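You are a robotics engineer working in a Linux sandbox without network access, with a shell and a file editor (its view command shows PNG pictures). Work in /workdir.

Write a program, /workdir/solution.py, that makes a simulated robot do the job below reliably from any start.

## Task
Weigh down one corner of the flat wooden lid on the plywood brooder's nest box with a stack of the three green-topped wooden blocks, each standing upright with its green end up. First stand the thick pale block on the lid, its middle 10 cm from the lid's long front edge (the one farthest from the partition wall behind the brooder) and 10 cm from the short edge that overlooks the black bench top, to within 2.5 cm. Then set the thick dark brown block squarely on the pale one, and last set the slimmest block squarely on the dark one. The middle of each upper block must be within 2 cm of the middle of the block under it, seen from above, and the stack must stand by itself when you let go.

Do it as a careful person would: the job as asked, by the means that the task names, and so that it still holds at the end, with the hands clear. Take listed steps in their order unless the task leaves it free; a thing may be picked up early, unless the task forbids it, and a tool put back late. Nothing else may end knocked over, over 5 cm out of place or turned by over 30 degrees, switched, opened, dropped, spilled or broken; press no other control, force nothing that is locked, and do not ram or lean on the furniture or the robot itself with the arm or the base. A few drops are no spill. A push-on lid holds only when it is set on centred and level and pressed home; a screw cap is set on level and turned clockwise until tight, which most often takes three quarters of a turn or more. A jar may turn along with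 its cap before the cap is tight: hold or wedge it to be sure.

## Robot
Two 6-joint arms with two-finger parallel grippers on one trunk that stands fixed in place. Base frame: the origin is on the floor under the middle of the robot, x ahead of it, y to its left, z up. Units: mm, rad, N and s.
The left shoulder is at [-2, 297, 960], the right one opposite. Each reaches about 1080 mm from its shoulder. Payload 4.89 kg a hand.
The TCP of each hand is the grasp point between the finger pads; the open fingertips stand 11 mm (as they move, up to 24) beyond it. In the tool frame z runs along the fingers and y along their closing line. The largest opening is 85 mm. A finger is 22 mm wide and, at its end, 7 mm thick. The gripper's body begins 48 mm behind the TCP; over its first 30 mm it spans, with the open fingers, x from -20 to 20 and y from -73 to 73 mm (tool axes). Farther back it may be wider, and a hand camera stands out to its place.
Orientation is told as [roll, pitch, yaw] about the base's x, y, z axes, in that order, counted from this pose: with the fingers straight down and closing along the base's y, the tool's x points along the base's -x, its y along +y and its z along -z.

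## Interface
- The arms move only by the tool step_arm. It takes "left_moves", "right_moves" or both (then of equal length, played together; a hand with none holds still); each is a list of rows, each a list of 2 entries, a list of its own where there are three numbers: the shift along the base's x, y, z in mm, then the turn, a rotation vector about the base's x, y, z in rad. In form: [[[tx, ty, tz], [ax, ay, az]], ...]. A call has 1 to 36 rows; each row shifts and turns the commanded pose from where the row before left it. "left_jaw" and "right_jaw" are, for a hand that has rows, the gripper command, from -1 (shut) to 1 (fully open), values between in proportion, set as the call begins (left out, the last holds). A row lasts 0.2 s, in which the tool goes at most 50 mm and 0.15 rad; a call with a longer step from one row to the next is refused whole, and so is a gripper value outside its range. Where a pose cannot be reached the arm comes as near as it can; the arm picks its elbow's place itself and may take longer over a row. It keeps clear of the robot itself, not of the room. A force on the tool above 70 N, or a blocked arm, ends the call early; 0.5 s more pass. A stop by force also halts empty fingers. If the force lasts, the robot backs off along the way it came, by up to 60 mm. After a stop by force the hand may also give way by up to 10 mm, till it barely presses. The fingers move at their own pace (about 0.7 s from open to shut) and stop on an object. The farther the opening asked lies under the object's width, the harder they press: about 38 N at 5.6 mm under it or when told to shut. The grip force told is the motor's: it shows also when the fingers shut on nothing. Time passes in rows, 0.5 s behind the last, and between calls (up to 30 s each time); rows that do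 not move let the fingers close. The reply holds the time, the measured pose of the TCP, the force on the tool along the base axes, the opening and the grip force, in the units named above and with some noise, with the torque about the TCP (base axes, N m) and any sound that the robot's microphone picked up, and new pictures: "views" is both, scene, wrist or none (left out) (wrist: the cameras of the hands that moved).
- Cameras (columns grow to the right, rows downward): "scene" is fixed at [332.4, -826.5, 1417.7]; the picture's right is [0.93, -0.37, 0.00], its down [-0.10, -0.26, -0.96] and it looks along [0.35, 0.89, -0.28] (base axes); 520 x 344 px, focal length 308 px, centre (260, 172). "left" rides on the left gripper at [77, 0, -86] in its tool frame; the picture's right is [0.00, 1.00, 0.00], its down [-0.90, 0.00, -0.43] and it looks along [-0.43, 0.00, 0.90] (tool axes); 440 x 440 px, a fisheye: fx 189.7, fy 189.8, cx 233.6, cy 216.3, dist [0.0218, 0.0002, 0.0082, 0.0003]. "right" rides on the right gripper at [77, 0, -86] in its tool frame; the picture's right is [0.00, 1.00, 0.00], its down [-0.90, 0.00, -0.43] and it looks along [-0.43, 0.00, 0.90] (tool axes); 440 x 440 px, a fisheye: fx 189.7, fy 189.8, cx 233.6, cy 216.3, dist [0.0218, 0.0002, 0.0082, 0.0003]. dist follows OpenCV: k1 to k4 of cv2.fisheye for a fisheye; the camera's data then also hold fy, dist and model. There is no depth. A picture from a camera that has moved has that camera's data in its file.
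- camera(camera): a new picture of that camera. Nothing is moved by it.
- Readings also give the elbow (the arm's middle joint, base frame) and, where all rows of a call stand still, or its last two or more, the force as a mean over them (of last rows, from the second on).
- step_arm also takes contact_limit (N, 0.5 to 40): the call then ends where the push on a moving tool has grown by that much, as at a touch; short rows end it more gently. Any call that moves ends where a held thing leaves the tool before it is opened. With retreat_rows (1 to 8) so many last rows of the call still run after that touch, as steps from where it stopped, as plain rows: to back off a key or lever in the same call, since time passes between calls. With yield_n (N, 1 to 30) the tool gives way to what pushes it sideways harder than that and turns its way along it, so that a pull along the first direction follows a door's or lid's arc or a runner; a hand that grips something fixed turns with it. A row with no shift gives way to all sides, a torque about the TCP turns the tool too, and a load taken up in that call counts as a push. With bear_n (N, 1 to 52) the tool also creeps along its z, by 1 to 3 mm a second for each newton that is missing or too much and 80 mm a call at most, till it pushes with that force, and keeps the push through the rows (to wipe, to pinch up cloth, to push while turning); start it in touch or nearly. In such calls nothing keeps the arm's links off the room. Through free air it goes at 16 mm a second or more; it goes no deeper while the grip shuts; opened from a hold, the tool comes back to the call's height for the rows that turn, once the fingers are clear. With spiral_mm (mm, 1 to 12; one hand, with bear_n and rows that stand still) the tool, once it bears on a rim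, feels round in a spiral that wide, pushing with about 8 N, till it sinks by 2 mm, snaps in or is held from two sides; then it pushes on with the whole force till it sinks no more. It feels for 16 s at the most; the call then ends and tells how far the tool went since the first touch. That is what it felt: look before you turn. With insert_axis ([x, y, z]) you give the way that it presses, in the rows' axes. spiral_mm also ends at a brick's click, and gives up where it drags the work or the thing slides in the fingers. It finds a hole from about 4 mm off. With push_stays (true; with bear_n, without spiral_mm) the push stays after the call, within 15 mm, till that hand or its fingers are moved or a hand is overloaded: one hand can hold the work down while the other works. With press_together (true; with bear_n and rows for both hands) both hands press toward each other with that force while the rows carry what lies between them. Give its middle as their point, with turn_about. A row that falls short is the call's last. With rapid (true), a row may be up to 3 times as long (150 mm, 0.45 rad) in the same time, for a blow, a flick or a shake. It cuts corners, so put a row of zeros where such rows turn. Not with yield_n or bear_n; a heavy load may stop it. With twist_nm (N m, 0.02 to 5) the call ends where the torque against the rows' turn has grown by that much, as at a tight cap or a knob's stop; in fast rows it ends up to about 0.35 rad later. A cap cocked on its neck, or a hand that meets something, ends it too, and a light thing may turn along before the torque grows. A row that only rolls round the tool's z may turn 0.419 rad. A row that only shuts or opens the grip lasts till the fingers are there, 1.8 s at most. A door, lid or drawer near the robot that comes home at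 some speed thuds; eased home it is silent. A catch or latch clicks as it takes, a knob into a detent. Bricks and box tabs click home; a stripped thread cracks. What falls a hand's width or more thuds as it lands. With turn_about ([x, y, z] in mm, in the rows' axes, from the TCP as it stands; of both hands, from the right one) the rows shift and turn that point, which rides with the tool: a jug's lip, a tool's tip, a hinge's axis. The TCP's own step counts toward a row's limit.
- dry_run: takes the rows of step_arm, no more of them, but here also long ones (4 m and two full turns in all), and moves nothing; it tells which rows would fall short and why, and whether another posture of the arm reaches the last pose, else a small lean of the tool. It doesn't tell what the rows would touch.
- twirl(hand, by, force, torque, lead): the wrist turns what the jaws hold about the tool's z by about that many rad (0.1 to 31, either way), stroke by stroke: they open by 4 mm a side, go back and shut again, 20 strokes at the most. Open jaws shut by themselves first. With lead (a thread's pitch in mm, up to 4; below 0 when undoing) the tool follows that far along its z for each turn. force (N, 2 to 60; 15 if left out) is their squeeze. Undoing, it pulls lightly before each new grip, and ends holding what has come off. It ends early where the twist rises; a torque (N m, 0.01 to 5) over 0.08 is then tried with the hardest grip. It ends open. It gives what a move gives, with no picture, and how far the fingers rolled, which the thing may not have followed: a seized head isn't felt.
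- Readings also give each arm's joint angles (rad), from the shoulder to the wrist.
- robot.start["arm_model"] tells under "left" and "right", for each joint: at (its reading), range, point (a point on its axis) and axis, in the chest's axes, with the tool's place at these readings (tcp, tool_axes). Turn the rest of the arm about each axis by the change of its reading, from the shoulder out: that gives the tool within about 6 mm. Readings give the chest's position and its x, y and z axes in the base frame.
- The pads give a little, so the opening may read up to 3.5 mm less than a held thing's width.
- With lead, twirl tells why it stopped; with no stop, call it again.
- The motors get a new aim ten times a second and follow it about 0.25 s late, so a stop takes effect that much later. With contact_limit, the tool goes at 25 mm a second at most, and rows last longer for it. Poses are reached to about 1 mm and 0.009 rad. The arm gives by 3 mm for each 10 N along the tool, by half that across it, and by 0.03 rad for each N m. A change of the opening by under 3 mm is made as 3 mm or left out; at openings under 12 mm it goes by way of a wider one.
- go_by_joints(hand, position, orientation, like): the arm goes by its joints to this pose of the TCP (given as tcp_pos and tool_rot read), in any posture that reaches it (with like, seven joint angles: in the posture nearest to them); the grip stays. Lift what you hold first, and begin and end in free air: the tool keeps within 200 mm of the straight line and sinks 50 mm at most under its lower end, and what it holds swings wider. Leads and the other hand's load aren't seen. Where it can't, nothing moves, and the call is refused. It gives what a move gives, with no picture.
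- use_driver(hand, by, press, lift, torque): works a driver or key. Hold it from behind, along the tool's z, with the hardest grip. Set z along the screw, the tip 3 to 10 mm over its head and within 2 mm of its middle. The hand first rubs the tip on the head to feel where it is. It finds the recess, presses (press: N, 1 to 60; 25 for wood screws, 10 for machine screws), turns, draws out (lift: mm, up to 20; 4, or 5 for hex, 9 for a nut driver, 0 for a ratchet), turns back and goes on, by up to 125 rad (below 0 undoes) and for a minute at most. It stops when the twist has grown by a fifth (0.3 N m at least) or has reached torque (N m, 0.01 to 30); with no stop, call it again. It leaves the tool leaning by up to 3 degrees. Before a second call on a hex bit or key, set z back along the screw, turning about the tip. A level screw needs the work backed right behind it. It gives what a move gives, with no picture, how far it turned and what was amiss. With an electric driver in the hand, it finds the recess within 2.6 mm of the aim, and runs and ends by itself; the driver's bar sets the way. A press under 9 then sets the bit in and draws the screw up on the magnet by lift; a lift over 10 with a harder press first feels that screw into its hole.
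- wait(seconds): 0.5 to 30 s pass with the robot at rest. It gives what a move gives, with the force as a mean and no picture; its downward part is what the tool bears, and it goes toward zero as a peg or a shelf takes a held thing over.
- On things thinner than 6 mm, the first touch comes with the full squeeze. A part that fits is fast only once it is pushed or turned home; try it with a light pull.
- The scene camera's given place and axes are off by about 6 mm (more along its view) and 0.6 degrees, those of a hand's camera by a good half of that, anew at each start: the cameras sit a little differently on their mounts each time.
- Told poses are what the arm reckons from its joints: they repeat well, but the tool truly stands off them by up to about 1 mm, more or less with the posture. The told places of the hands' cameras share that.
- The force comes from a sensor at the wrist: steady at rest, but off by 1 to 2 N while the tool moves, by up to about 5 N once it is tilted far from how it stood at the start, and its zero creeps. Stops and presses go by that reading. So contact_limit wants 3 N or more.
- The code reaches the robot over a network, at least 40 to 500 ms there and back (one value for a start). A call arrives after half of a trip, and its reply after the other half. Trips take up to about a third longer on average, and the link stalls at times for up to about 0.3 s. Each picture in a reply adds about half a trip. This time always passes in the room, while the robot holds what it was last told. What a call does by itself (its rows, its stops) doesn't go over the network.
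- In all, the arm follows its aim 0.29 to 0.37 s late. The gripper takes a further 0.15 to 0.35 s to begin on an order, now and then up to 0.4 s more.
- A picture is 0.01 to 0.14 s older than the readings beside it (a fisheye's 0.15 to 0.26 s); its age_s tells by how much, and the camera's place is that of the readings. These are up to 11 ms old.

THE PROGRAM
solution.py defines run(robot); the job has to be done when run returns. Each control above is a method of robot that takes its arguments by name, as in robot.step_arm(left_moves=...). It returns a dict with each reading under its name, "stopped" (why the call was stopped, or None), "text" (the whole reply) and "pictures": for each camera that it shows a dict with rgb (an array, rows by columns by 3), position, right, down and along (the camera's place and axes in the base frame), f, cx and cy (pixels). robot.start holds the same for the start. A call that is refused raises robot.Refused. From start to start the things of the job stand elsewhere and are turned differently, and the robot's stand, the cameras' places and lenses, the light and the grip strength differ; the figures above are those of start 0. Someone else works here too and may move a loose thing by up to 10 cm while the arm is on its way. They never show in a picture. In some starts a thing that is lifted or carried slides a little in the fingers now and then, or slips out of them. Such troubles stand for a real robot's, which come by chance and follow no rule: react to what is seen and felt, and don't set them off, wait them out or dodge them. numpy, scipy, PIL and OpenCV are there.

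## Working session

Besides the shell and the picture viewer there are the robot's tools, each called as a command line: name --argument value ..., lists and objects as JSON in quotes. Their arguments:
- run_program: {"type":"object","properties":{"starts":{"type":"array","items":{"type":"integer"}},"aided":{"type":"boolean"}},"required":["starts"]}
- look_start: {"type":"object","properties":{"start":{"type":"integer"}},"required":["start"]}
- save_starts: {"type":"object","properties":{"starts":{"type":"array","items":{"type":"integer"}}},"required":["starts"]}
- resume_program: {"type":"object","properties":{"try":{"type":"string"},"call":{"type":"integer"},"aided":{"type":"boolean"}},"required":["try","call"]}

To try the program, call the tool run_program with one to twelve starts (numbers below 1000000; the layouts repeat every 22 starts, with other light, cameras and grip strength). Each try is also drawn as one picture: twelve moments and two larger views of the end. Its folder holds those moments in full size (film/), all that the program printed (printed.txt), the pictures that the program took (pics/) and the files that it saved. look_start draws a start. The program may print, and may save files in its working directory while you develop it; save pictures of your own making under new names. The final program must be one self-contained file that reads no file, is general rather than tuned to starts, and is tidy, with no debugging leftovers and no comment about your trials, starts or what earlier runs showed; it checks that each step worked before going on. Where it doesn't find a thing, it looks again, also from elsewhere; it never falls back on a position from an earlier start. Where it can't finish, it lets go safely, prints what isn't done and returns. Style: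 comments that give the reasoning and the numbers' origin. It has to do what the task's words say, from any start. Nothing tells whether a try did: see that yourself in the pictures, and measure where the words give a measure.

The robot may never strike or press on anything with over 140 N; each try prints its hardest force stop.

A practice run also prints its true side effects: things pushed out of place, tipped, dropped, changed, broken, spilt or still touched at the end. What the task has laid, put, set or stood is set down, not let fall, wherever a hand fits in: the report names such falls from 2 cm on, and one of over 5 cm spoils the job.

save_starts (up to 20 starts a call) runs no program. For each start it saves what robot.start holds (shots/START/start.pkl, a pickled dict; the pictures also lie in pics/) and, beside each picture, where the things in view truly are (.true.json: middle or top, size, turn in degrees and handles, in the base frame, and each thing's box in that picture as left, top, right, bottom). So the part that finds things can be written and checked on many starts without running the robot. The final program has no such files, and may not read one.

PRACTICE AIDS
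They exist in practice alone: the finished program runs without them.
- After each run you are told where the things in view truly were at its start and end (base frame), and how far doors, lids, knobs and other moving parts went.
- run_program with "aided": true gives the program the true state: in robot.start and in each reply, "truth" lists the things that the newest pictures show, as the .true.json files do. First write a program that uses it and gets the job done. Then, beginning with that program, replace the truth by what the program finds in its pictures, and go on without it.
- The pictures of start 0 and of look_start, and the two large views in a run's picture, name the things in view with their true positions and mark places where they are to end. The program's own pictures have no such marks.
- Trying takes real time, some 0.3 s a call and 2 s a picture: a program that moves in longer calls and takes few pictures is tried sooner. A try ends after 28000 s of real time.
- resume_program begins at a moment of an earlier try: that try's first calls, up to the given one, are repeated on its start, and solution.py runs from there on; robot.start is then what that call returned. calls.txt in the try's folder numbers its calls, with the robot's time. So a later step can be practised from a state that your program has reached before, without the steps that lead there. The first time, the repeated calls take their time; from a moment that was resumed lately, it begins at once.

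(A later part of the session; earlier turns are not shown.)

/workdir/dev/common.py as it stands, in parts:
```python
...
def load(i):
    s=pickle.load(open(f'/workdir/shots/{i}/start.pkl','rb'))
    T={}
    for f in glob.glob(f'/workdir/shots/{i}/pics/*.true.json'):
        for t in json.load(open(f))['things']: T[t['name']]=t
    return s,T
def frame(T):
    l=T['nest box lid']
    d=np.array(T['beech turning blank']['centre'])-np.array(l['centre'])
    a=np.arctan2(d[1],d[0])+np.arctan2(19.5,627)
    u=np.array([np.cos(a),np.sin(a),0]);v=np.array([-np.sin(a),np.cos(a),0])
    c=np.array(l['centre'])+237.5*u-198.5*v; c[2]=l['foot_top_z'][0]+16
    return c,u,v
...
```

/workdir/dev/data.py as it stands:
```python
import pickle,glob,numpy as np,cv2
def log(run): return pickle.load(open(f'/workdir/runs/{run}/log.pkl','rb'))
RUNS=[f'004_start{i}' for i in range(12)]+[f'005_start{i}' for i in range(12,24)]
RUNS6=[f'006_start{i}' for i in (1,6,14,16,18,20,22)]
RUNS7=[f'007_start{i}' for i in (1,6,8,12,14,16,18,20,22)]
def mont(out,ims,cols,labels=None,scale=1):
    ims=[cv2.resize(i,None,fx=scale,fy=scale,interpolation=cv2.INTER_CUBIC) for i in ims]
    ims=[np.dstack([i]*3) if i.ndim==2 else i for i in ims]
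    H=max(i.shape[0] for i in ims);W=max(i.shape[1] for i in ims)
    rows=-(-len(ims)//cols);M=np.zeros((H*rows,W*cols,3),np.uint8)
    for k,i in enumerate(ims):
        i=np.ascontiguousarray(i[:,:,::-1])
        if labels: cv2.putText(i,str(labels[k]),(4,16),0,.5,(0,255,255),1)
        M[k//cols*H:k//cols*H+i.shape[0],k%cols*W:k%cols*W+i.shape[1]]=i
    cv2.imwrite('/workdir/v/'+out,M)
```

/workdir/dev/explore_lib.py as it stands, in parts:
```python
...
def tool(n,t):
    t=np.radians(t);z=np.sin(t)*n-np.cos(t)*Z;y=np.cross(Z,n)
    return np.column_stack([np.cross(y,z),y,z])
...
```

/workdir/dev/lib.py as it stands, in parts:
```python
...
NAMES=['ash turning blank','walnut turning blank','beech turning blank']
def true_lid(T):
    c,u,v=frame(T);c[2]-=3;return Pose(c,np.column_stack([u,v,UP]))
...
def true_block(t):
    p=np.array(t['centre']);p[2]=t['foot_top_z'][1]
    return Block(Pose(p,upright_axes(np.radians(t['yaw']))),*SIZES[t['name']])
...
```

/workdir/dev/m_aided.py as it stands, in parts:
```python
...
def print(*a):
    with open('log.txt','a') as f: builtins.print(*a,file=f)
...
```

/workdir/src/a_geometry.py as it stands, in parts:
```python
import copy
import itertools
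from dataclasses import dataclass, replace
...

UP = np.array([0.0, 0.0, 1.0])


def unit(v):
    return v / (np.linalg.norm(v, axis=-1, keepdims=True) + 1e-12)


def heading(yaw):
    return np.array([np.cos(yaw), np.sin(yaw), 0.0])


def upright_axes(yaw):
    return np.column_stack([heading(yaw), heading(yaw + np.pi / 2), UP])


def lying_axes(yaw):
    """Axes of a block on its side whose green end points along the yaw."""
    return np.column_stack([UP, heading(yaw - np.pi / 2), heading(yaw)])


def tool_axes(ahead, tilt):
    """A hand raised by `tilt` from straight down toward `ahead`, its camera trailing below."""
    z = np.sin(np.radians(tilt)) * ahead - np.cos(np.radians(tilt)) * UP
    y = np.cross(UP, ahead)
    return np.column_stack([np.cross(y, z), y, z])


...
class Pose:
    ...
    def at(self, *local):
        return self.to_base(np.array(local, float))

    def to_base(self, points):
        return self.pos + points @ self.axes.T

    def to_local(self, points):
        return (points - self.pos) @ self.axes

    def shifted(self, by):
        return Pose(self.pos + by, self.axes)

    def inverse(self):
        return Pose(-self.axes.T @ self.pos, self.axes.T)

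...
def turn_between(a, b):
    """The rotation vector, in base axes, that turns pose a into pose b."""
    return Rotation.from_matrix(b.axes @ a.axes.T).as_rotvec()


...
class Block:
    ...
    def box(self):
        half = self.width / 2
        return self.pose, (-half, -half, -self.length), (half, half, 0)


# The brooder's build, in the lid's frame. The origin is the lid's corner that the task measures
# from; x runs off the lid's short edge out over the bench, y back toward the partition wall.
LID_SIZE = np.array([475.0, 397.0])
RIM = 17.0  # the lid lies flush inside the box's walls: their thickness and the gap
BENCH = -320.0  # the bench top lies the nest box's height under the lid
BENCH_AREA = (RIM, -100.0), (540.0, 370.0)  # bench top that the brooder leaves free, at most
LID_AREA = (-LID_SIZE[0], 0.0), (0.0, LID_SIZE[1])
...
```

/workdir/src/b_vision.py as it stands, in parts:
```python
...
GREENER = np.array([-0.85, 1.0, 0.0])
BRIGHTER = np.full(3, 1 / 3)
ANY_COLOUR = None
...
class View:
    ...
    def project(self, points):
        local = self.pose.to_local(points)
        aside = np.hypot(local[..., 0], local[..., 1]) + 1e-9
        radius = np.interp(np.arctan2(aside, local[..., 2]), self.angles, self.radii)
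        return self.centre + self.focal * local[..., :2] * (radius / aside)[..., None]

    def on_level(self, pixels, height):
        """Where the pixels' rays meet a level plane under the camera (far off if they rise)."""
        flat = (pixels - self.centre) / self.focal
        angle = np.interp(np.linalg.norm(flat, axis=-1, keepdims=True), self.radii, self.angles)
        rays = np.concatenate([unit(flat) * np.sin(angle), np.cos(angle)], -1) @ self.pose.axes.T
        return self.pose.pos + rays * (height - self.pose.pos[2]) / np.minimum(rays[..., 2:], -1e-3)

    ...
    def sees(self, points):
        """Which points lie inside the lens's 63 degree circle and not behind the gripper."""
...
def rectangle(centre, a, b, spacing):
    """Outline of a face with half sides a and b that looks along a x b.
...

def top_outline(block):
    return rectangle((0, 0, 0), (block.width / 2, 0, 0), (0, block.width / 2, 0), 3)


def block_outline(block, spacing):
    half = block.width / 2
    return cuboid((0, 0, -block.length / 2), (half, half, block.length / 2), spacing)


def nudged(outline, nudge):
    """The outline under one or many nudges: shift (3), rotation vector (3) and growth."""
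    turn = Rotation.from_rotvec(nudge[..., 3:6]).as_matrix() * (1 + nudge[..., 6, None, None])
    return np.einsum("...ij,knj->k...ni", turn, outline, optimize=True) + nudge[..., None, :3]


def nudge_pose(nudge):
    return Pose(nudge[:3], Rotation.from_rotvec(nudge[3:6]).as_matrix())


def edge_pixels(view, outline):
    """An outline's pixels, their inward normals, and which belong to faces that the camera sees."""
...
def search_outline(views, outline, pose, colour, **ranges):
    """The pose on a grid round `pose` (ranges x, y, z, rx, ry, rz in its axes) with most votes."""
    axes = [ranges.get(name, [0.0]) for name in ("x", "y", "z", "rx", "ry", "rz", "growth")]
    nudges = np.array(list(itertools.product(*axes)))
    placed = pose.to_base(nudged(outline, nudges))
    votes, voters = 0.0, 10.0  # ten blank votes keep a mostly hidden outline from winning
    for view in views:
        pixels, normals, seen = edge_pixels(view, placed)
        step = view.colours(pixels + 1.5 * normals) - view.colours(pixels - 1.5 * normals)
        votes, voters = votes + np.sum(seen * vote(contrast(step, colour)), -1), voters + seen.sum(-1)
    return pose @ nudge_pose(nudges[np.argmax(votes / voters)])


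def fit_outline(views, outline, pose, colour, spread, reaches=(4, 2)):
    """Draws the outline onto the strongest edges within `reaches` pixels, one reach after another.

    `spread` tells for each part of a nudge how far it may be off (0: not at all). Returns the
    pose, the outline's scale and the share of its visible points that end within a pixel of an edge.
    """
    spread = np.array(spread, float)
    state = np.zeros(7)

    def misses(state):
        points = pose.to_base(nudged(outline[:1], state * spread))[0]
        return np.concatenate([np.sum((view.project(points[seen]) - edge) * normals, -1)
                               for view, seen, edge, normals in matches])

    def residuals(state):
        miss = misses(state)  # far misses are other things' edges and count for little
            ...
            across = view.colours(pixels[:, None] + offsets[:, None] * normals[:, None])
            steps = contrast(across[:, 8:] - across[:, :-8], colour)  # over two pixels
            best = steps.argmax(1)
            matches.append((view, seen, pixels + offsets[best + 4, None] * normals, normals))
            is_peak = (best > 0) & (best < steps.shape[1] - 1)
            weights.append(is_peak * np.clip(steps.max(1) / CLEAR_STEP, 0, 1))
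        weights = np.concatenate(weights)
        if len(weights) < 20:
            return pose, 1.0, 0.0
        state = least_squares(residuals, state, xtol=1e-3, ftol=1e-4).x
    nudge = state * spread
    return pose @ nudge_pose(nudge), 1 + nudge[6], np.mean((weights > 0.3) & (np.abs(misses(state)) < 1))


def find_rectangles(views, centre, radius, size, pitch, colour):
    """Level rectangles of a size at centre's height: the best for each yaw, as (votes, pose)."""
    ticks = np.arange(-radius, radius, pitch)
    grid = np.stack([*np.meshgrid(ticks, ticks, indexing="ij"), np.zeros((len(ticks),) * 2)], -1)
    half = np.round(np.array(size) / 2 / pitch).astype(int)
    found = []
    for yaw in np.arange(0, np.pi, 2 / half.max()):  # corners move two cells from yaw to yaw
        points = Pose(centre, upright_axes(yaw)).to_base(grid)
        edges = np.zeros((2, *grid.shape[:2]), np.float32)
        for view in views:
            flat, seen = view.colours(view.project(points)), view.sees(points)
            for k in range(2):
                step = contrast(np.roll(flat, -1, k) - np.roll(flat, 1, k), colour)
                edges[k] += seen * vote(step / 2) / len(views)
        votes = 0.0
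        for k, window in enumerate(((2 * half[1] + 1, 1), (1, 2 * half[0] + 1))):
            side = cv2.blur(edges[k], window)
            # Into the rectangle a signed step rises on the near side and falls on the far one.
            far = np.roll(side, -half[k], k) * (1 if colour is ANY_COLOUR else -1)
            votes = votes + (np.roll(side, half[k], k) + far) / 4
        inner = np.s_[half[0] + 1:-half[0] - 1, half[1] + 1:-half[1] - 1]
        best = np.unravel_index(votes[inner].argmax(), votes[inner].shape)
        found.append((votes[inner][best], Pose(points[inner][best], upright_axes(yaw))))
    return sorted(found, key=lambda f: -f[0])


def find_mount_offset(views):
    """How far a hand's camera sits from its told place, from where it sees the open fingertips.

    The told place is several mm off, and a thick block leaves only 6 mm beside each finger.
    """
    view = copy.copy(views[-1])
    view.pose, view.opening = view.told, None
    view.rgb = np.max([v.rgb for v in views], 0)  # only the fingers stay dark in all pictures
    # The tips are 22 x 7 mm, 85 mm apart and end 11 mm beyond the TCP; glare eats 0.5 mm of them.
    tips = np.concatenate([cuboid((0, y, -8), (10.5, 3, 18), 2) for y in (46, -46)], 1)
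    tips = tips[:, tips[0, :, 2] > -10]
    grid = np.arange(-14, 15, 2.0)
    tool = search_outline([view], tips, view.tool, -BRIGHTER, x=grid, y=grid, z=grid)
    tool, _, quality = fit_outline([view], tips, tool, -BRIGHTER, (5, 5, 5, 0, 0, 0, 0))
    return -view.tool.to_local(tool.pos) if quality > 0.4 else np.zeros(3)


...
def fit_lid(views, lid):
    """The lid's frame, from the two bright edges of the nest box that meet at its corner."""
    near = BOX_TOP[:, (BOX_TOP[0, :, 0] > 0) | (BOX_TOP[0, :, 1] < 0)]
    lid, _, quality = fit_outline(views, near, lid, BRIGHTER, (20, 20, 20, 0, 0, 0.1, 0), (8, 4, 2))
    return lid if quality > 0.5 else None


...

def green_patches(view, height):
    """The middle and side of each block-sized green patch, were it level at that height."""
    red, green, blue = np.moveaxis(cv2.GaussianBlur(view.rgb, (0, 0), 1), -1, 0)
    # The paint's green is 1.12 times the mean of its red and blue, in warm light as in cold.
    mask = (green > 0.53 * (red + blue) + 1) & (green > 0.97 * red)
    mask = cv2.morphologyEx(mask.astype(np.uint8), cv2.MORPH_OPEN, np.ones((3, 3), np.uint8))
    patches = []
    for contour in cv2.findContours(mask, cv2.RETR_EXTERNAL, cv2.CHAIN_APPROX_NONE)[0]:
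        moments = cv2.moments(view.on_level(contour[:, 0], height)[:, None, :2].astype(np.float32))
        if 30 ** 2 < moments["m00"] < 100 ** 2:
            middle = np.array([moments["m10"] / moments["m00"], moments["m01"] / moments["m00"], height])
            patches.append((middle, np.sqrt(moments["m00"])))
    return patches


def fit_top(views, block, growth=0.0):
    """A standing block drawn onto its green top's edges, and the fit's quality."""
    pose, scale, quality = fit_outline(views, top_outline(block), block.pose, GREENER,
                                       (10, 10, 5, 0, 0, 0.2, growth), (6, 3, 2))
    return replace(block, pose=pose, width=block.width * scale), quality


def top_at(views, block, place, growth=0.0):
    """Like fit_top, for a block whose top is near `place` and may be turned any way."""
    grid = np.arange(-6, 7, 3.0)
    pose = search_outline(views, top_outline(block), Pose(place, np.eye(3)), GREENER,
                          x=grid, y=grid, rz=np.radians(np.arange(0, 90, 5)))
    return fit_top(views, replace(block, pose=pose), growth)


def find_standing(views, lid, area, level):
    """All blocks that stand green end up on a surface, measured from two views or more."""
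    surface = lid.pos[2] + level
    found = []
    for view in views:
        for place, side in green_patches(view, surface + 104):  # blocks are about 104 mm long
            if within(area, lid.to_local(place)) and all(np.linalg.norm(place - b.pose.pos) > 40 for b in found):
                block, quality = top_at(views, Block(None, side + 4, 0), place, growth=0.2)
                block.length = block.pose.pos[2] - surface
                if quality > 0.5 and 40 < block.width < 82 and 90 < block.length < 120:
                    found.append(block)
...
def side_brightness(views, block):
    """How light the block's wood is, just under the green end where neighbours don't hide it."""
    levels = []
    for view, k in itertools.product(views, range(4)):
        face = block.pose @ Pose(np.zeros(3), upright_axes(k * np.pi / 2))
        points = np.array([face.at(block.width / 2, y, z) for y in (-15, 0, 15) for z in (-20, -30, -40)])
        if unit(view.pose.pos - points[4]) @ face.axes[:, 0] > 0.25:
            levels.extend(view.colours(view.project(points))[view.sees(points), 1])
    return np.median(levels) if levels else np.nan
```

View /workdir/v/a.png

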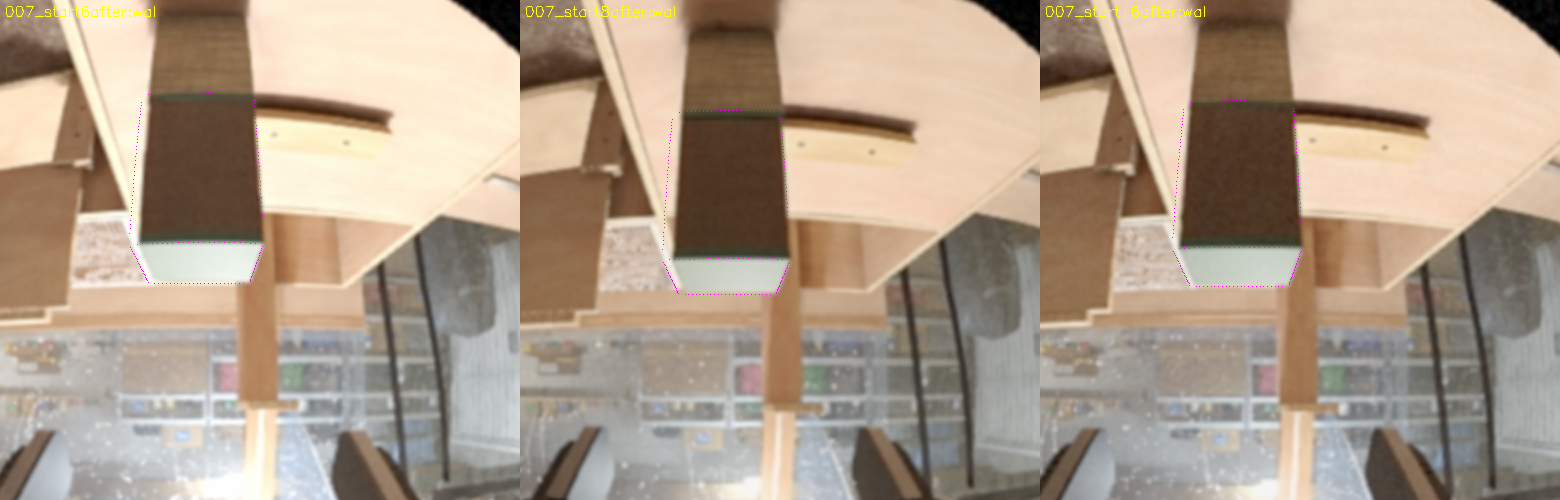

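```bash
cd /workdir/src && python3 - <<'E'
s=open('b_vision.py').read()
a=s.index('def green_patches')
s=s[:a]+'''def green_patches(view, height):
    """The middle of each block-sized green patch, were it level at that height."""
    red, green, blue = np.moveaxis(cv2.GaussianBlur(view.rgb, (0, 0), 1), -1, 0)
    # The paint's green is 1.12 times the mean of its red and blue, in warm light as in cold.
    mask = (green > 0.525 * (red + blue) + 1) & (green > 0.97 * red)
    mask = cv2.morphologyEx(mask.astype(np.uint8), cv2.MORPH_OPEN, np.ones((3, 3), np.uint8))
    patches = []
    for contour in cv2.findContours(mask, cv2.RETR_EXTERNAL, cv2.CHAIN_APPROX_NONE)[0]:
        moments = cv2.moments(view.on_level(contour[:, 0], height)[:, None, :2].astype(np.float32))
        area = moments["m00"]
        if 30 ** 2 < area < 130 ** 2:
            patches.append(np.array([moments["m10"] / area, moments["m01"] / area, height]))
    return patches


def green_share(views, block):
    """How much of a standing block's top looks painted; no wood has as much green as red."""
    ticks = np.linspace(-0.36, 0.36, 5) * block.width
    points = np.array([block.pose.at(x, y, 0) for x in ticks for y in ticks])
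    colours = np.concatenate([view.colours(view.project(points))[view.sees(points)] for view in views])
    return np.sum(colours[:, 1] > 0.96 * colours[:, 0]) / max(len(colours), 1)


def around(span, step):
    return np.arange(-span, span + step / 2, step)


def fit_block(views, block, yaws=(0.0,)):
    """A resting block within 12 mm of its supposed place, by all its edges; and the fit's quality."""
    middle = Pose(block.middle, np.eye(3))
    inner = middle.inverse() @ block.pose
    middle = search_outline(views, inner.to_base(block_outline(block, 9)), middle, ANY_COLOUR,
                            x=around(12, 2), y=around(12, 2), z=around(4, 2), rz=yaws)
    middle, quality = fit_outline(views, inner.to_base(block_outline(block, 3)), middle, ANY_COLOUR,
                                  (5, 5, 3, 0, 0, 0.1), (3, 2))
    return replace(block, pose=middle @ inner), quality


def fit_top(views, block, span=24, turn=10):
    """A standing block within `span` mm and `turn` degrees, by its green top; and the quality."""
    pose = search_outline(views, top_outline(block, 8), block.pose, GREENER,
                          x=around(span, 3), y=around(span, 3), rz=np.radians(around(turn, 5)))
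    pose, quality = fit_outline(views, top_outline(block, 3), pose, GREENER, (10, 10, 1, 0, 0, 0.2), (5, 3))
    block = replace(block, pose=pose)
    return block, quality * green_share(views, block)


def locate(view, block):
    """The block as measured from close by, or None if it isn't near its supposed place."""
    if block.upright:
        block, quality = fit_block([view], fit_top([view], block)[0])
        return block if quality > 0.6 and green_share([view], block) > 0.8 else None
    block, quality = fit_block([view], block, np.radians(around(4, 4)))
    return block if quality > 0.55 else None


def find_standing(views, lid, surface, size, others):
    """Blocks of that size which stand green end up on the surface, besides the `others`."""
    area, level = surface
    found = []
    for view in views:
        for place in green_patches(view, lid.pos[2] + level + size[1]):
            if within(area, lid.to_local(place)) and all(apart(place, b.pose.pos) > 40 for b in others + found):
                block, quality = fit_top([view], Block(Pose(place, np.eye(3)), *size), span=12, turn=45)
                if quality > 0.65:
                    found.append(block)
    return found


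def green_band(views, block):
    """How much greener the block's last 3 mm and its end face look than the wood next to them."""
    gains = [0.0]
    for view, k in itertools.product(views, range(4)):
        face = block.pose @ Pose(np.zeros(3), upright_axes(k * np.pi / 2))
        if unit(view.pose.pos - face.at(block.width / 2, 0, 0)) @ face.axes[:, 0] > 0.2:
            points = np.array([[face.at(block.width / 2, y * block.width, z) for y in around(0.4, 0.05)]
                               for z in (0, -1.5, -3, -12)])
            if view.sees(points).all():
                colours = view.colours(view.project(points)).mean(1)
                greenness = colours[:, 1] / (colours[:, 0] + 5)
                gains.append(greenness[:3].max() - greenness[3])
    return np.mean(gains)


def find_fallen(views, lid, surface, size, others):
    """A block of that size on its side or on its green end, besides the `others`; or None."""
    (area, level), (width, length) = surface, size
    radius = np.linalg.norm(np.subtract(*area)) / 2 + length / 2
    guesses = []
    for height in (width, length):
        centre = lid.at(*np.mean(area, 0), level + height)
        tops = find_rectangles(views, centre, radius, (width + length - height, width), 3, ANY_COLOUR,
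                               lambda p: within(area, lid.to_local(p))
                               & np.all([apart(p, b.middle) > 45 for b in others], axis=0))
        for _, top in tops[:5]:
            yaw = np.arctan2(top.axes[1, 0], top.axes[0, 0])
            axes = lying_axes(yaw) if height == width else top.axes @ END_OVER_END
            guesses.append(Block(Pose(top.pos - height / 2 * UP + length / 2 * axes[:, 2], axes), *size))
    block, quality = max((fit_block(views, guess) for guess in guesses), key=lambda fit: fit[1])
    if abs(block.pose.axes[2, 2]) < 0.5:
        turned = replace(block, pose=block.pose @ Pose(-length * UP, END_OVER_END))
        block = max(block, turned, key=lambda b: green_band(views, b))
    return block if quality > 0.5 else None


def side_brightness(views, block):
    """How light the block's wood is on its upright faces, which all get much the same light."""
    levels = []
    for view, k in itertools.product(views, range(4)):
        face = block.pose @ Pose(np.zeros(3), upright_axes(k * np.pi / 2))
        points = np.array([face.at(block.width / 2, y, z) for y in (-15, 0, 15) for z in (-20, -35, -50)])
        if abs(face.axes[2, 0]) < 0.5 and unit(view.pose.pos - points[4]) @ face.axes[:, 0] > 0.25:
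            levels.extend(view.colours(view.project(points))[view.sees(points), 1])
    return np.median(levels) if levels else np.nan


def find_held(view, block):
    """The block in the fingers, which may have slid down and swung about the pads; or None."""
    across = view.tool.axes[:, 1]
    ahead = unit(np.cross(across, UP))
    pads = Pose(view.tool.pos, np.column_stack([ahead, across, np.cross(ahead, across)]))
    # Glare from behind narrows the dark block by 0.7 mm. Edges beside the pads are left out,
    # since the fingers' own outline would draw them.
    outline = block.pose.to_base(block_outline(replace(block, width=block.width - 0.7), 2))
    pixels, normals, seen = edge_pixels(view, outline)
    seen &= view.tool.to_local(outline[0])[:, 0] > 24
    if seen.sum() < 30:
        return None
    outline = pads.to_local(outline[:, seen])
    # In a picture of how unlike the block's wood each pixel is, edges in the background vanish.
    wood = np.median(view.colours((pixels + 12 * normals)[seen]), 0)
    unlike = copy.copy(view)
    unlike.rgb = np.dstack([np.minimum(np.linalg.norm(view.rgb - wood, axis=-1), 30)] * 3)
    for picture, colour in ((unlike, -BRIGHTER), (view, ANY_COLOUR)):
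        moved = search_outline([picture], outline, pads, colour,
                               z=np.arange(-60, 8.0), ry=np.radians(around(16, 2)))
        moved, quality = fit_outline([view], outline, moved, ANY_COLOUR,
                                     (0.3, 1, 10, 0.005, 0.06, 0.005), (3, 2))
        if quality > 0.62:
            return replace(block, pose=moved @ pads.inverse() @ block.pose)
    return None


'''
s=s.replace('''def top_outline(block):
    return rectangle((0, 0, 0), (block.width / 2, 0, 0), (0, block.width / 2, 0), 3)''','''def top_outline(block, spacing):
    return rectangle((0, 0, 0), (block.width / 2, 0, 0), (0, block.width / 2, 0), spacing)''')
s=s.replace('''shift (3), rotation vector (3) and growth."""
    turn = Rotation.from_rotvec(nudge[..., 3:6]).as_matrix() * (1 + nudge[..., 6, None, None])''','''each a shift followed by a rotation vector."""
    turn = Rotation.from_rotvec(nudge[..., 3:]).as_matrix()''').replace('nudge[3:6]','nudge[3:]').replace(', "growth")',')')
s=s.replace("state = np.zeros(7)","state = np.zeros(6)").replace("return pose, 1.0, 0.0","return pose, 0.0")
s=s.replace('''    nudge = state * spread
    return pose @ nudge_pose(nudge), 1 + nudge[6], np.mean''','''    return pose @ nudge_pose(state * spread), np.mean''').replace("pose, the outline's scale and the share of its visible points that end within a pixel of an edge.","pose and its quality: the share of the visible points that end within a pixel of an edge.")
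s=s.replace("tool, _, quality","tool, quality").replace("(5, 5, 5, 0, 0, 0, 0)","(5, 5, 5, 0, 0, 0)").replace("lid, _, quality","lid, quality").replace("0.1, 0), (8","0.1), (8")
s=s.replace("size, pitch, colour):","size, pitch, colour, allowed=lambda points: True):")
s=s.replace("        inner = np.s_","        votes = np.where(allowed(points), votes, -1)\n        inner = np.s_")
open('b_vision.py','w').write(s)
s=open('a_geometry.py').read()
a=s.index('BENCH_AREA =')
s=s[:a]+'''# Surfaces where a block can be: the corners of an area, and its level.
BENCH_TOP = ((RIM, -65.0), (540.0, 370.0)), BENCH
LID_TOP = ((-LID_SIZE[0], 0.0), (0.0, LID_SIZE[1])), 0.0
FURNITURE = [  # boxes to keep clear of, by their lowest and highest corners
    ((-495, -RIM, -400), (RIM, 850, 0)),  # nest box
    ((-305, 175, 0), (-125, 215, 27)),  # the lid's handle
    ((RIM, 370, -400), (545, 850, 5)),  # wire run behind the blocks
    ((80, 380, 0), (430, 420, 185)),  # its raised door
    ((-500, -65, -1000), (620, 850, BENCH)),  # bench, as far out as it may reach
    ((-10, -150, -1000), (255, 0, BENCH)),  # the vice on its front
]

GOAL = (-100.0, 100.0)  # the task's 10 cm from both edges
SIZES = {"pale": (72.0, 103.0), "dark": (70.0, 108.0), "slim": (54.0, 101.0)}  # in stacking order


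def within(area, local):
    return np.all((local[..., :2] > area[0]) & (local[..., :2] < area[1]), axis=-1)


def apart(a, b):
    """Distance seen from above."""
    return np.linalg.norm((a - b)[..., :2], axis=-1)


def box_distance(box, points):
    """Distance of the points from a box (pose, lowest corner, highest corner); inside, below 0."""
    pose, low, high = box
    local = pose.to_local(points)
    over = np.maximum(low - local, local - high)
    return np.linalg.norm(np.maximum(over, 0), axis=-1) + np.minimum(over.max(-1), 0)


'''
s=s.replace("UP = np.array([0.0, 0.0, 1.0])\n","UP = np.array([0.0, 0.0, 1.0])\nEND_OVER_END = np.diag([-1.0, 1.0, -1.0])  # half a turn about y; also the tool's axes at zero angles\n")
s=s.replace('''(half, half, 0)

''','''(half, half, 0)

    def turned(self, quarters):
        """The same block in the same place, told by its next side."""
        return replace(self, pose=self.pose @ Pose(np.zeros(3), upright_axes(quarters * np.pi / 2)))

''',1)
open('a_geometry.py','w').write(s)
s=open('b_vision.py').read().replace("block.pose @ Pose(np.zeros(3), upright_axes(k * np.pi / 2))","block.turned(k).pose");open('b_vision.py','w').write(s)
E
cat > c_plan.py <<'E'
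# ------------------------------------------------------------------------------------------------
# Planning: the robot keeps clear of itself only, so its links are checked against the room here
# ------------------------------------------------------------------------------------------------

# The arms' build, from the joint axes in robot.start["arm_model"].
SHOULDERS = {"left": np.array([60.0, 420.0, 960.0]), "right": np.array([60.0, -420.0, 960.0])}
UPPER_ARM, FOREARM, SIDE_STEP, WRIST_LINK, HAND = 425.0, 392.0, 134.0, 100.0, 242.0

# Spheres (x, y, z, radius in the tool's frame) that cover wrist, gripper, camera and open fingers.
HAND_SPHERES = np.array(
    [(0, 0, z, 44) for z in (-108, -140, -175, -210, -245, -272)]
    + [(77, 0, -96, 19), (55, 0, -98, 12), (-60, 0, -100, 27)]
    + [(0, y * side, z, r) for side in (1, -1) for y, z, r in ((20, -72, 24), (45, -85, 20))]
    + [(x * face, y * side, z, r) for side in (1, -1) for face in (1, -1)
       for x, y, z, r in ((6, 47.5, 6, 5), (6, 48, -5, 5.5), (5, 50, -17, 7.5),
                          (9, 54, -33, 11), (8, 61, -48, 12), (8, 61, -68, 12))], float)

GRIP_GAP = 4.0  # least room at a grip: close looks and poses are good to about 2 mm
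WAY_GAP = 12.0  # least room on the way
STAND_OFF = 55.0  # drawn back so far along its fingers, the open hand is 15 mm clear of a block
LINK_DEPTH = 25.0  # the finger links meet a wide block that reaches farther behind the TCP
HOVER = 18.0  # height from which a block is felt down
CARRY = 60.0  # height at which it passes over things...
SLIDE_ROOM = 45.0  # ...so that it still clears them if it slides to the fingers' very ends


def arm_spheres(side, pos, axes):
    """The arm, elbow up, for n tool poses: reach to spare (n), sphere centres (n, k, 3), radii (k)."""
    sign, shoulder = (1 if side == "left" else -1), SHOULDERS[side]
    fingers = axes[:, :, 2]
    wrist3 = pos - HAND * fingers
    out = apart(wrist3, shoulder)
    swing = (np.arctan2(wrist3[:, 1] - shoulder[1], wrist3[:, 0] - shoulder[0])
             + sign * np.arcsin(np.minimum(SIDE_STEP / out, 1)))
    ahead = np.column_stack([np.cos(swing), np.sin(swing), 0 * swing])
    left = np.cross(UP, ahead)
    link = unit(np.cross(fingers, left))
    wrist2 = wrist3 - WRIST_LINK * link
    wrist1 = wrist2 + sign * SIDE_STEP * left
    forward, upward = np.sum((wrist1 - shoulder) * ahead, 1), wrist1[:, 2] - shoulder[2]
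    stretch = np.hypot(forward, upward)
    bend = np.arccos(np.clip((stretch ** 2 - UPPER_ARM ** 2 - FOREARM ** 2) / (2 * UPPER_ARM * FOREARM), -1, 1))
    lean = np.arctan2(forward, upward) - np.arctan2(FOREARM * np.sin(bend), UPPER_ARM + FOREARM * np.cos(bend))
    elbow = shoulder + UPPER_ARM * (np.sin(lean)[:, None] * ahead + np.cos(lean)[:, None] * UP)
    pitch = np.arctan2(link[:, 2], np.sum(link * ahead, 1)) + lean + bend
    roll = np.arccos(np.clip(-np.sum(link * axes[:, :, 0], 1), -1, 1))
    # Inside the joints' ranges, and away from the postures in which two joints line up.
    possible = ((out > 1.3 * SIDE_STEP) & (np.abs(np.sum(fingers * left, 1)) < 0.96)
                & (bend < 2.7) & (np.abs(lean) < 1.55) & (pitch > -1.05) & (pitch < 4.65) & (roll < 2.95))
    spare = np.where(possible, UPPER_ARM + FOREARM - stretch, -np.inf)

    outward = sign * left
    links = [(wrist3 + 12 * link, wrist2 - 32 * link, 5, 46), (wrist2, wrist1 + 22 * outward, 5, 46),
             (wrist1, elbow, 10, 48), (elbow, elbow - 150 * outward, 3, 66),
             (elbow - 138 * outward, shoulder - 138 * outward, 8, 60)]
    centres = [pos[:, None] + np.einsum("nij,kj->nki", axes, HAND_SPHERES[:, :3])]
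    centres += [np.linspace(a, b, count, axis=1) for a, b, count, _ in links]
    radii = [HAND_SPHERES[:, 3]] + [np.full(count, radius) for _, _, count, radius in links]
    return spare, np.concatenate(centres, 1), np.concatenate(radii)


def sweep(a, b):
    """Places and axes of the tool every 12 mm and 0.05 rad on the straight way from a to b."""
    turn = turn_between(a, b)
    count = int(max(np.linalg.norm(b.pos - a.pos) / 12, np.linalg.norm(turn) / 0.05)) + 2
    share = np.linspace(0, 1, count)[:, None]
    return a.pos + share * (b.pos - a.pos), Rotation.from_rotvec(share * turn).as_matrix() @ a.axes


def stood_off(tool):
    return tool.shifted(-STAND_OFF * tool.axes[:, 2])


@functools.cache
def grips(width, length):
    """Ways to hold a block across its y, as (cost, tool pose in the block's frame).

    The top of the stack is in reach only for a hand tilted by about 60 degrees, so that tilt comes
    first; the others serve for blocks that lie or stand awkwardly. Pads far from the green end and
    deep on the faces leave most room for a slide.
    """
    side_face = rectangle((0, 0, -length / 2), (width / 2, 0, 0), (0, 0, length / 2), 1)[0]
    corners = np.array([(x * width / 2, 0, z) for x in (1, -1) for z in (0, -length)])
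    found = []
    for tilt, from_end in itertools.product(
            (0, 20, 35, 50, 55, 60, 65, 70, 80, 90, 105, 120, 140, -70, -90, -110, -130, -50), (47, 35, 23, 17)):
        below = from_end if abs(tilt) <= 90 else length - from_end
        for depth in np.arange(width / 2, 10, -1):
            grip = Pose(np.array([np.sign(tilt) * (depth - width / 2), 0, -below]), tool_axes(heading(0), tilt))
            x, _, z = grip.to_local(np.concatenate([side_face, corners])).T
            if not np.any((np.abs(x) < 20) & (z < -LINK_DEPTH)):
                found.append((abs(tilt - 60) / 15 - (from_end + depth) / 8, grip))
                break
    return found


class Room:
    """What one arm has to keep clear of: the furniture, some blocks and the other arm."""

    def __init__(self, side, lid, blocks, other_tool):
        self.side, self.lid = side, lid
        self.boxes = [(lid, low, high) for low, high in FURNITURE] + [block.box for block in blocks]
        _, centres, self.other_radii = arm_spheres(other_side(side), other_tool.pos[None], other_tool.axes[None])
        self.other_centres = centres[0]

    def gaps(self, pos, axes, load=None):
        """The least room for each tool pose. `load` is a carried block, in the tool's frame."""
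        spare, centres, radii = arm_spheres(self.side, pos, axes)
        if load is not None:
            edges = pos[:, None] + np.einsum("nij,kj->nki", axes, load.pose.to_base(block_outline(load, 30)[0]))
            centres = np.concatenate([centres, edges, edges - SLIDE_ROOM * UP], 1)
            radii = np.concatenate([radii, np.zeros(2 * edges.shape[1])])
        to_arm = (cdist(centres.reshape(-1, 3), self.other_centres) - self.other_radii).min(1)
        to_boxes = np.min([box_distance(box, centres) for box in self.boxes], 0)
        gaps = (np.minimum(to_boxes, to_arm.reshape(to_boxes.shape) - 20) - radii).min(1)
        return np.where(spare > 4, gaps, -np.inf)  # the elbow must not lock straight

    def gap(self, a, b=None, load=None):
        """The least room at pose a, or on the straight way from a to b."""
        return self.gaps(*sweep(a, b or a), load).min()

    def holds(self, block):
        """The grips that can take or leave a resting block: {index in grips(): (cost, its side)}."""
        options = grips(block.width, block.length)
        toward = unit((block.middle - SHOULDERS[self.side]) * (1, 1, 0))
        best = {}
        for quarters in range(4):
            tools = [block.turned(quarters).pose @ grip for _, grip in options]
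            poses = [pose for tool in tools for pose in (tool, stood_off(tool), tool.shifted((HOVER + 4) * UP))]
            gaps = self.gaps(np.array([p.pos for p in poses]), np.array([p.axes for p in poses]))
            for index, gap in enumerate(gaps.reshape(-1, 3).min(1)):
                # Room counts up to 12 mm; beyond that, a hand that points away from its shoulder.
                cost = -min(gap, 12) / 3 - tools[index].axes[:, 1] @ np.cross(UP, toward)
                if gap > GRIP_GAP and (index not in best or cost < best[index][0]):
                    best[index] = cost, quarters
        return best

    def route(self, start, goal, load=None):
        """Poses that lead from start to goal by clear straight ways, or None."""
        least = min(WAY_GAP, self.gap(start, load=load) - 2, self.gap(goal, load=load) - 2)
        if least == -np.inf:
            return None
        clear = functools.cache(lambda a, b: self.gap(a, b, load) >= least)

        def above(pose):
            heights = [max(start.pos[2], goal.pos[2])] + [self.lid.pos[2] + z for z in (150, 0, -100, 260)]
            return [pose.shifted((z - pose.pos[2]) * UP) for z in heights if z > pose.pos[2] + 20]

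        # A load rises straight first: should it slip, it drops on its own place, not on a neighbour.
        firsts = above(start) + [start] if load and goal.pos[2] > start.pos[2] + 20 else [start] + above(start)
        lasts = [goal] + above(goal)
        # Failing that, the hand turns in the open space over the bench, if need be the long way round.
        turn = turn_between(start, goal)
        halfway = [Rotation.from_rotvec(t / 2).as_matrix() @ start.axes for t in (turn, turn - 2 * np.pi * unit(turn))]
        hubs = [[Pose(self.lid.at(*place), axes) for axes in (start.axes, half, goal.axes)]
                for place in ((280, 150, 0), (280, 120, 180), (280, -50, 100), (450, 120, 100), (200, -100, 300))
                for half in halfway]
        for hub, first, last in itertools.product([[]] + hubs, firsts, lasts):
            path = list(dict.fromkeys([start, first, *hub, last, goal]))
            if all(clear(a, b) for a, b in zip(path, path[1:])):
                return path[1:]
        return None

    def viewpoint(self, tool):
        """A pose over and behind a grip, from which the hand's camera sees the block's top."""
        homeward = unit((SHOULDERS[self.side] - tool.pos) * (1, 1, 0))
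        for back, up in itertools.product(range(0, 300, 40), (150, 130)):
            pose = stood_off(tool).shifted(back * homeward + up * UP)
            if self.gap(pose) > WAY_GAP and self.gap(pose, stood_off(tool)) > GRIP_GAP - 2:
                return pose
        return None


def other_side(side):
    return "right" if side == "left" else "left"


E
sed -i 's/^import itertools/import functools\nimport itertools/' a_geometry.py
python3 --version; cat > ../dev/t10.py <<'E'
from lib import *
import time
for r in RUNS[:22]:
    L=log(r);T=L[0]['truth'];lid=true_lid(T);B=[true_block(T[n]) for n in NAMES]
    park=Pose(lid.at(600,200,160),tool_axes(-lid.axes[:,0],15));out=[];t0=time.time()
    for yaw in (0,.35):
      B=[true_block(T[n]) for n in NAMES];z=0
      for i,b in enumerate(B):
        z+=b.length;goal=replace(b,pose=lid@Pose(np.array([*GOAL,z]),upright_axes(yaw)))
        room=Room('left',lid,[x for x in B if x is not b],park);h1,h2=room.holds(b),room.holds(goal);G=grips(b.width,b.length)
        c=sorted((G[k][0]+h1[k][0]+h2[k][0],k) for k in h1 if k in h2)
        B[i]=goal
        if yaw and i<2: continue
        if not c: out.append('NONE');continue
        k=c[0][1];g=G[k][1];t1=b.turned(h1[k][1]).pose@g;t2=goal.turned(h2[k][1]).pose@g;vp=room.viewpoint(t2)
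        up=max([u for u in range(0,100,5) if room.gap(t2.shifted(u*UP))>0])
        out.append('t%d b%d d%d f%d%d gap %d %d up%d vp%s|'%(round(np.degrees(np.arccos(-g.axes[2,2]))),-g.pos[2],g.pos[0]+b.width/2,h1[k][1],h2[k][1],room.gap(t1),room.gap(t2),up,vp and int(apart(vp.pos,t2.pos))))
    print(r[9:].ljust(2),*out,int(Room('right',lid,B,Pose(lid.at(220,20,80),tool_axes(lid.axes[:,1],25))).gap(park)))
print(time.time()-t0,len(G))
E
cd ../dev; export OMP_NUM_THREADS=1 OPENBLAS_NUM_THREADS=1; python3 t10.py
```

```text
Python 3.13.15
0  t60 b47 d11 f11 gap 19 28 up95 vp47| t60 b47 d11 f11 gap 23 49 up95 vp47| t60 b47 d11 f11 gap 16 42 up40 vp203| t60 b47 d11 f11 gap 16 42 up70 vp127| 34
1  t60 b47 d11 f11 gap 19 28 up95 vp47| t65 b47 d14 f11 gap 13 49 up95 vp49| t60 b47 d11 f11 gap 17 42 up95 vp160| t60 b47 d11 f11 gap 17 42 up95 vp47| 195
2  t60 b47 d11 f11 gap 19 28 up95 vp47| t65 b47 d14 f11 gap 13 49 up95 vp49| t60 b47 d11 f11 gap 17 42 up40 vp200| t60 b47 d11 f11 gap 17 42 up80 vp126| 195
3  t60 b47 d11 f11 gap 19 28 up95 vp47| t60 b47 d11 f11 gap 24 49 up95 vp47| t60 b47 d11 f11 gap 17 42 up75 vp163| t60 b47 d11 f11 gap 17 42 up95 vp87| 81
4  t60 b47 d11 f11 gap 19 28 up95 vp47| t60 b47 d11 f11 gap 23 49 up95 vp47| t60 b47 d11 f11 gap 16 42 up75 vp124| t60 b47 d11 f11 gap 16 42 up95 vp87| 60
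5  t60 b47 d11 f11 gap 19 28 up95 vp47| t60 b47 d11 f11 gap 23 49 up95 vp47| t65 b35 d14 f11 gap 17 54 up25 vp165| t60 b47 d11 f11 gap 16 42 up45 vp167| 58
6  t60 b47 d11 f11 gap 19 28 up95 vp47| t60 b47 d11 f11 gap 23 49 up95 vp47| t60 b47 d11 f11 gap 16 42 up95 vp124| t60 b47 d11 f11 gap 16 42 up95 vp47| 68
7  t60 b47 d11 f11 gap 19 28 up95 vp47| t60 b47 d11 f11 gap 24 49 up95 vp47| t60 b47 d11 f11 gap 17 42 up85 vp123| t60 b47 d11 f11 gap 17 42 up95 vp87| 146
8  t60 b47 d11 f11 gap 19 28 up95 vp47| t60 b47 d11 f11 gap 24 49 up95 vp47| t60 b47 d11 f11 gap 17 42 up85 vp124| t60 b47 d11 f11 gap 17 42 up95 vp87| 101
9  t60 b47 d11 f11 gap 19 28 up95 vp47| t60 b47 d11 f11 gap 24 49 up95 vp47| t60 b47 d11 f11 gap 17 42 up95 vp84| t60 b47 d11 f11 gap 17 42 up95 vp47| 46
10 t60 b47 d11 f11 gap 19 28 up95 vp47| t60 b47 d11 f11 gap 23 49 up95 vp47| t60 b47 d11 f11 gap 16 42 up95 vp84| t60 b47 d11 f11 gap 16 42 up95 vp47| 153
11 t60 b47 d11 f11 gap 19 28 up95 vp47| t60 b47 d11 f11 gap 24 49 up95 vp47| t60 b47 d11 f11 gap 17 42 up90 vp124| t60 b47 d11 f11 gap 17 42 up95 vp87| 97
12 t60 b47 d11 f11 gap 19 28 up95 vp47| t60 b47 d11 f11 gap 24 49 up95 vp47| t60 b47 d11 f11 gap 17 42 up25 vp204| t60 b47 d11 f11 gap 17 42 up45 vp167| 31
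13 t60 b47 d11 f11 gap 19 28 up95 vp47| t60 b47 d11 f11 gap 24 49 up95 vp47| t60 b47 d11 f11 gap 17 42 up95 vp47| t60 b47 d11 f11 gap 17 42 up95 vp47| 58
14 t60 b47 d11 f11 gap 19 28 up95 vp47| t60 b47 d11 f11 gap 24 49 up95 vp47| t60 b47 d11 f11 gap 17 42 up95 vp125| t60 b47 d11 f11 gap 17 42 up95 vp87| 68
15 t60 b47 d11 f11 gap 19 28 up95 vp47| t60 b47 d11 f11 gap 23 49 up95 vp47| t60 b47 d11 f11 gap 16 42 up95 vp122| t60 b47 d11 f11 gap 16 42 up95 vp47| 98
16 t60 b47 d11 f11 gap 19 28 up95 vp47| t60 b47 d11 f11 gap 23 49 up95 vp47| t60 b47 d11 f11 gap 16 42 up65 vp163| t60 b47 d11 f11 gap 16 42 up90 vp127| 78
17 t60 b47 d11 f11 gap 19 28 up95 vp47| t60 b47 d11 f11 gap 24 49 up95 vp47| t60 b47 d11 f11 gap 17 42 up95 vp85| t60 b47 d11 f11 gap 17 42 up95 vp47| 83
18 t60 b47 d11 f11 gap 19 28 up95 vp47| t65 b47 d14 f11 gap 12 49 up95 vp49| t60 b47 d11 f11 gap 17 42 up60 vp161| t60 b47 d11 f11 gap 17 42 up95 vp87| 174
19 t60 b47 d11 f11 gap 19 28 up95 vp47| t65 b47 d14 f11 gap 12 49 up95 vp49| t65 b47 d14 f11 gap 5 42 up30 vp164| t60 b47 d11 f11 gap 16 42 up45 vp166| 108
20 t60 b47 d11 f11 gap 19 28 up95 vp47| t60 b47 d11 f11 gap 23 49 up95 vp47| t60 b47 d11 f11 gap 16 42 up45 vp163| t60 b47 d11 f11 gap 16 42 up75 vp127| 64
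21 t60 b47 d11 f11 gap 19 28 up95 vp47| t60 b47 d11 f11 gap 23 49 up95 vp47| t60 b47 d11 f11 gap 16 42 up70 vp162| t60 b47 d11 f11 gap 16 42 up95 vp87| 96
0.6888351440429688 54
```

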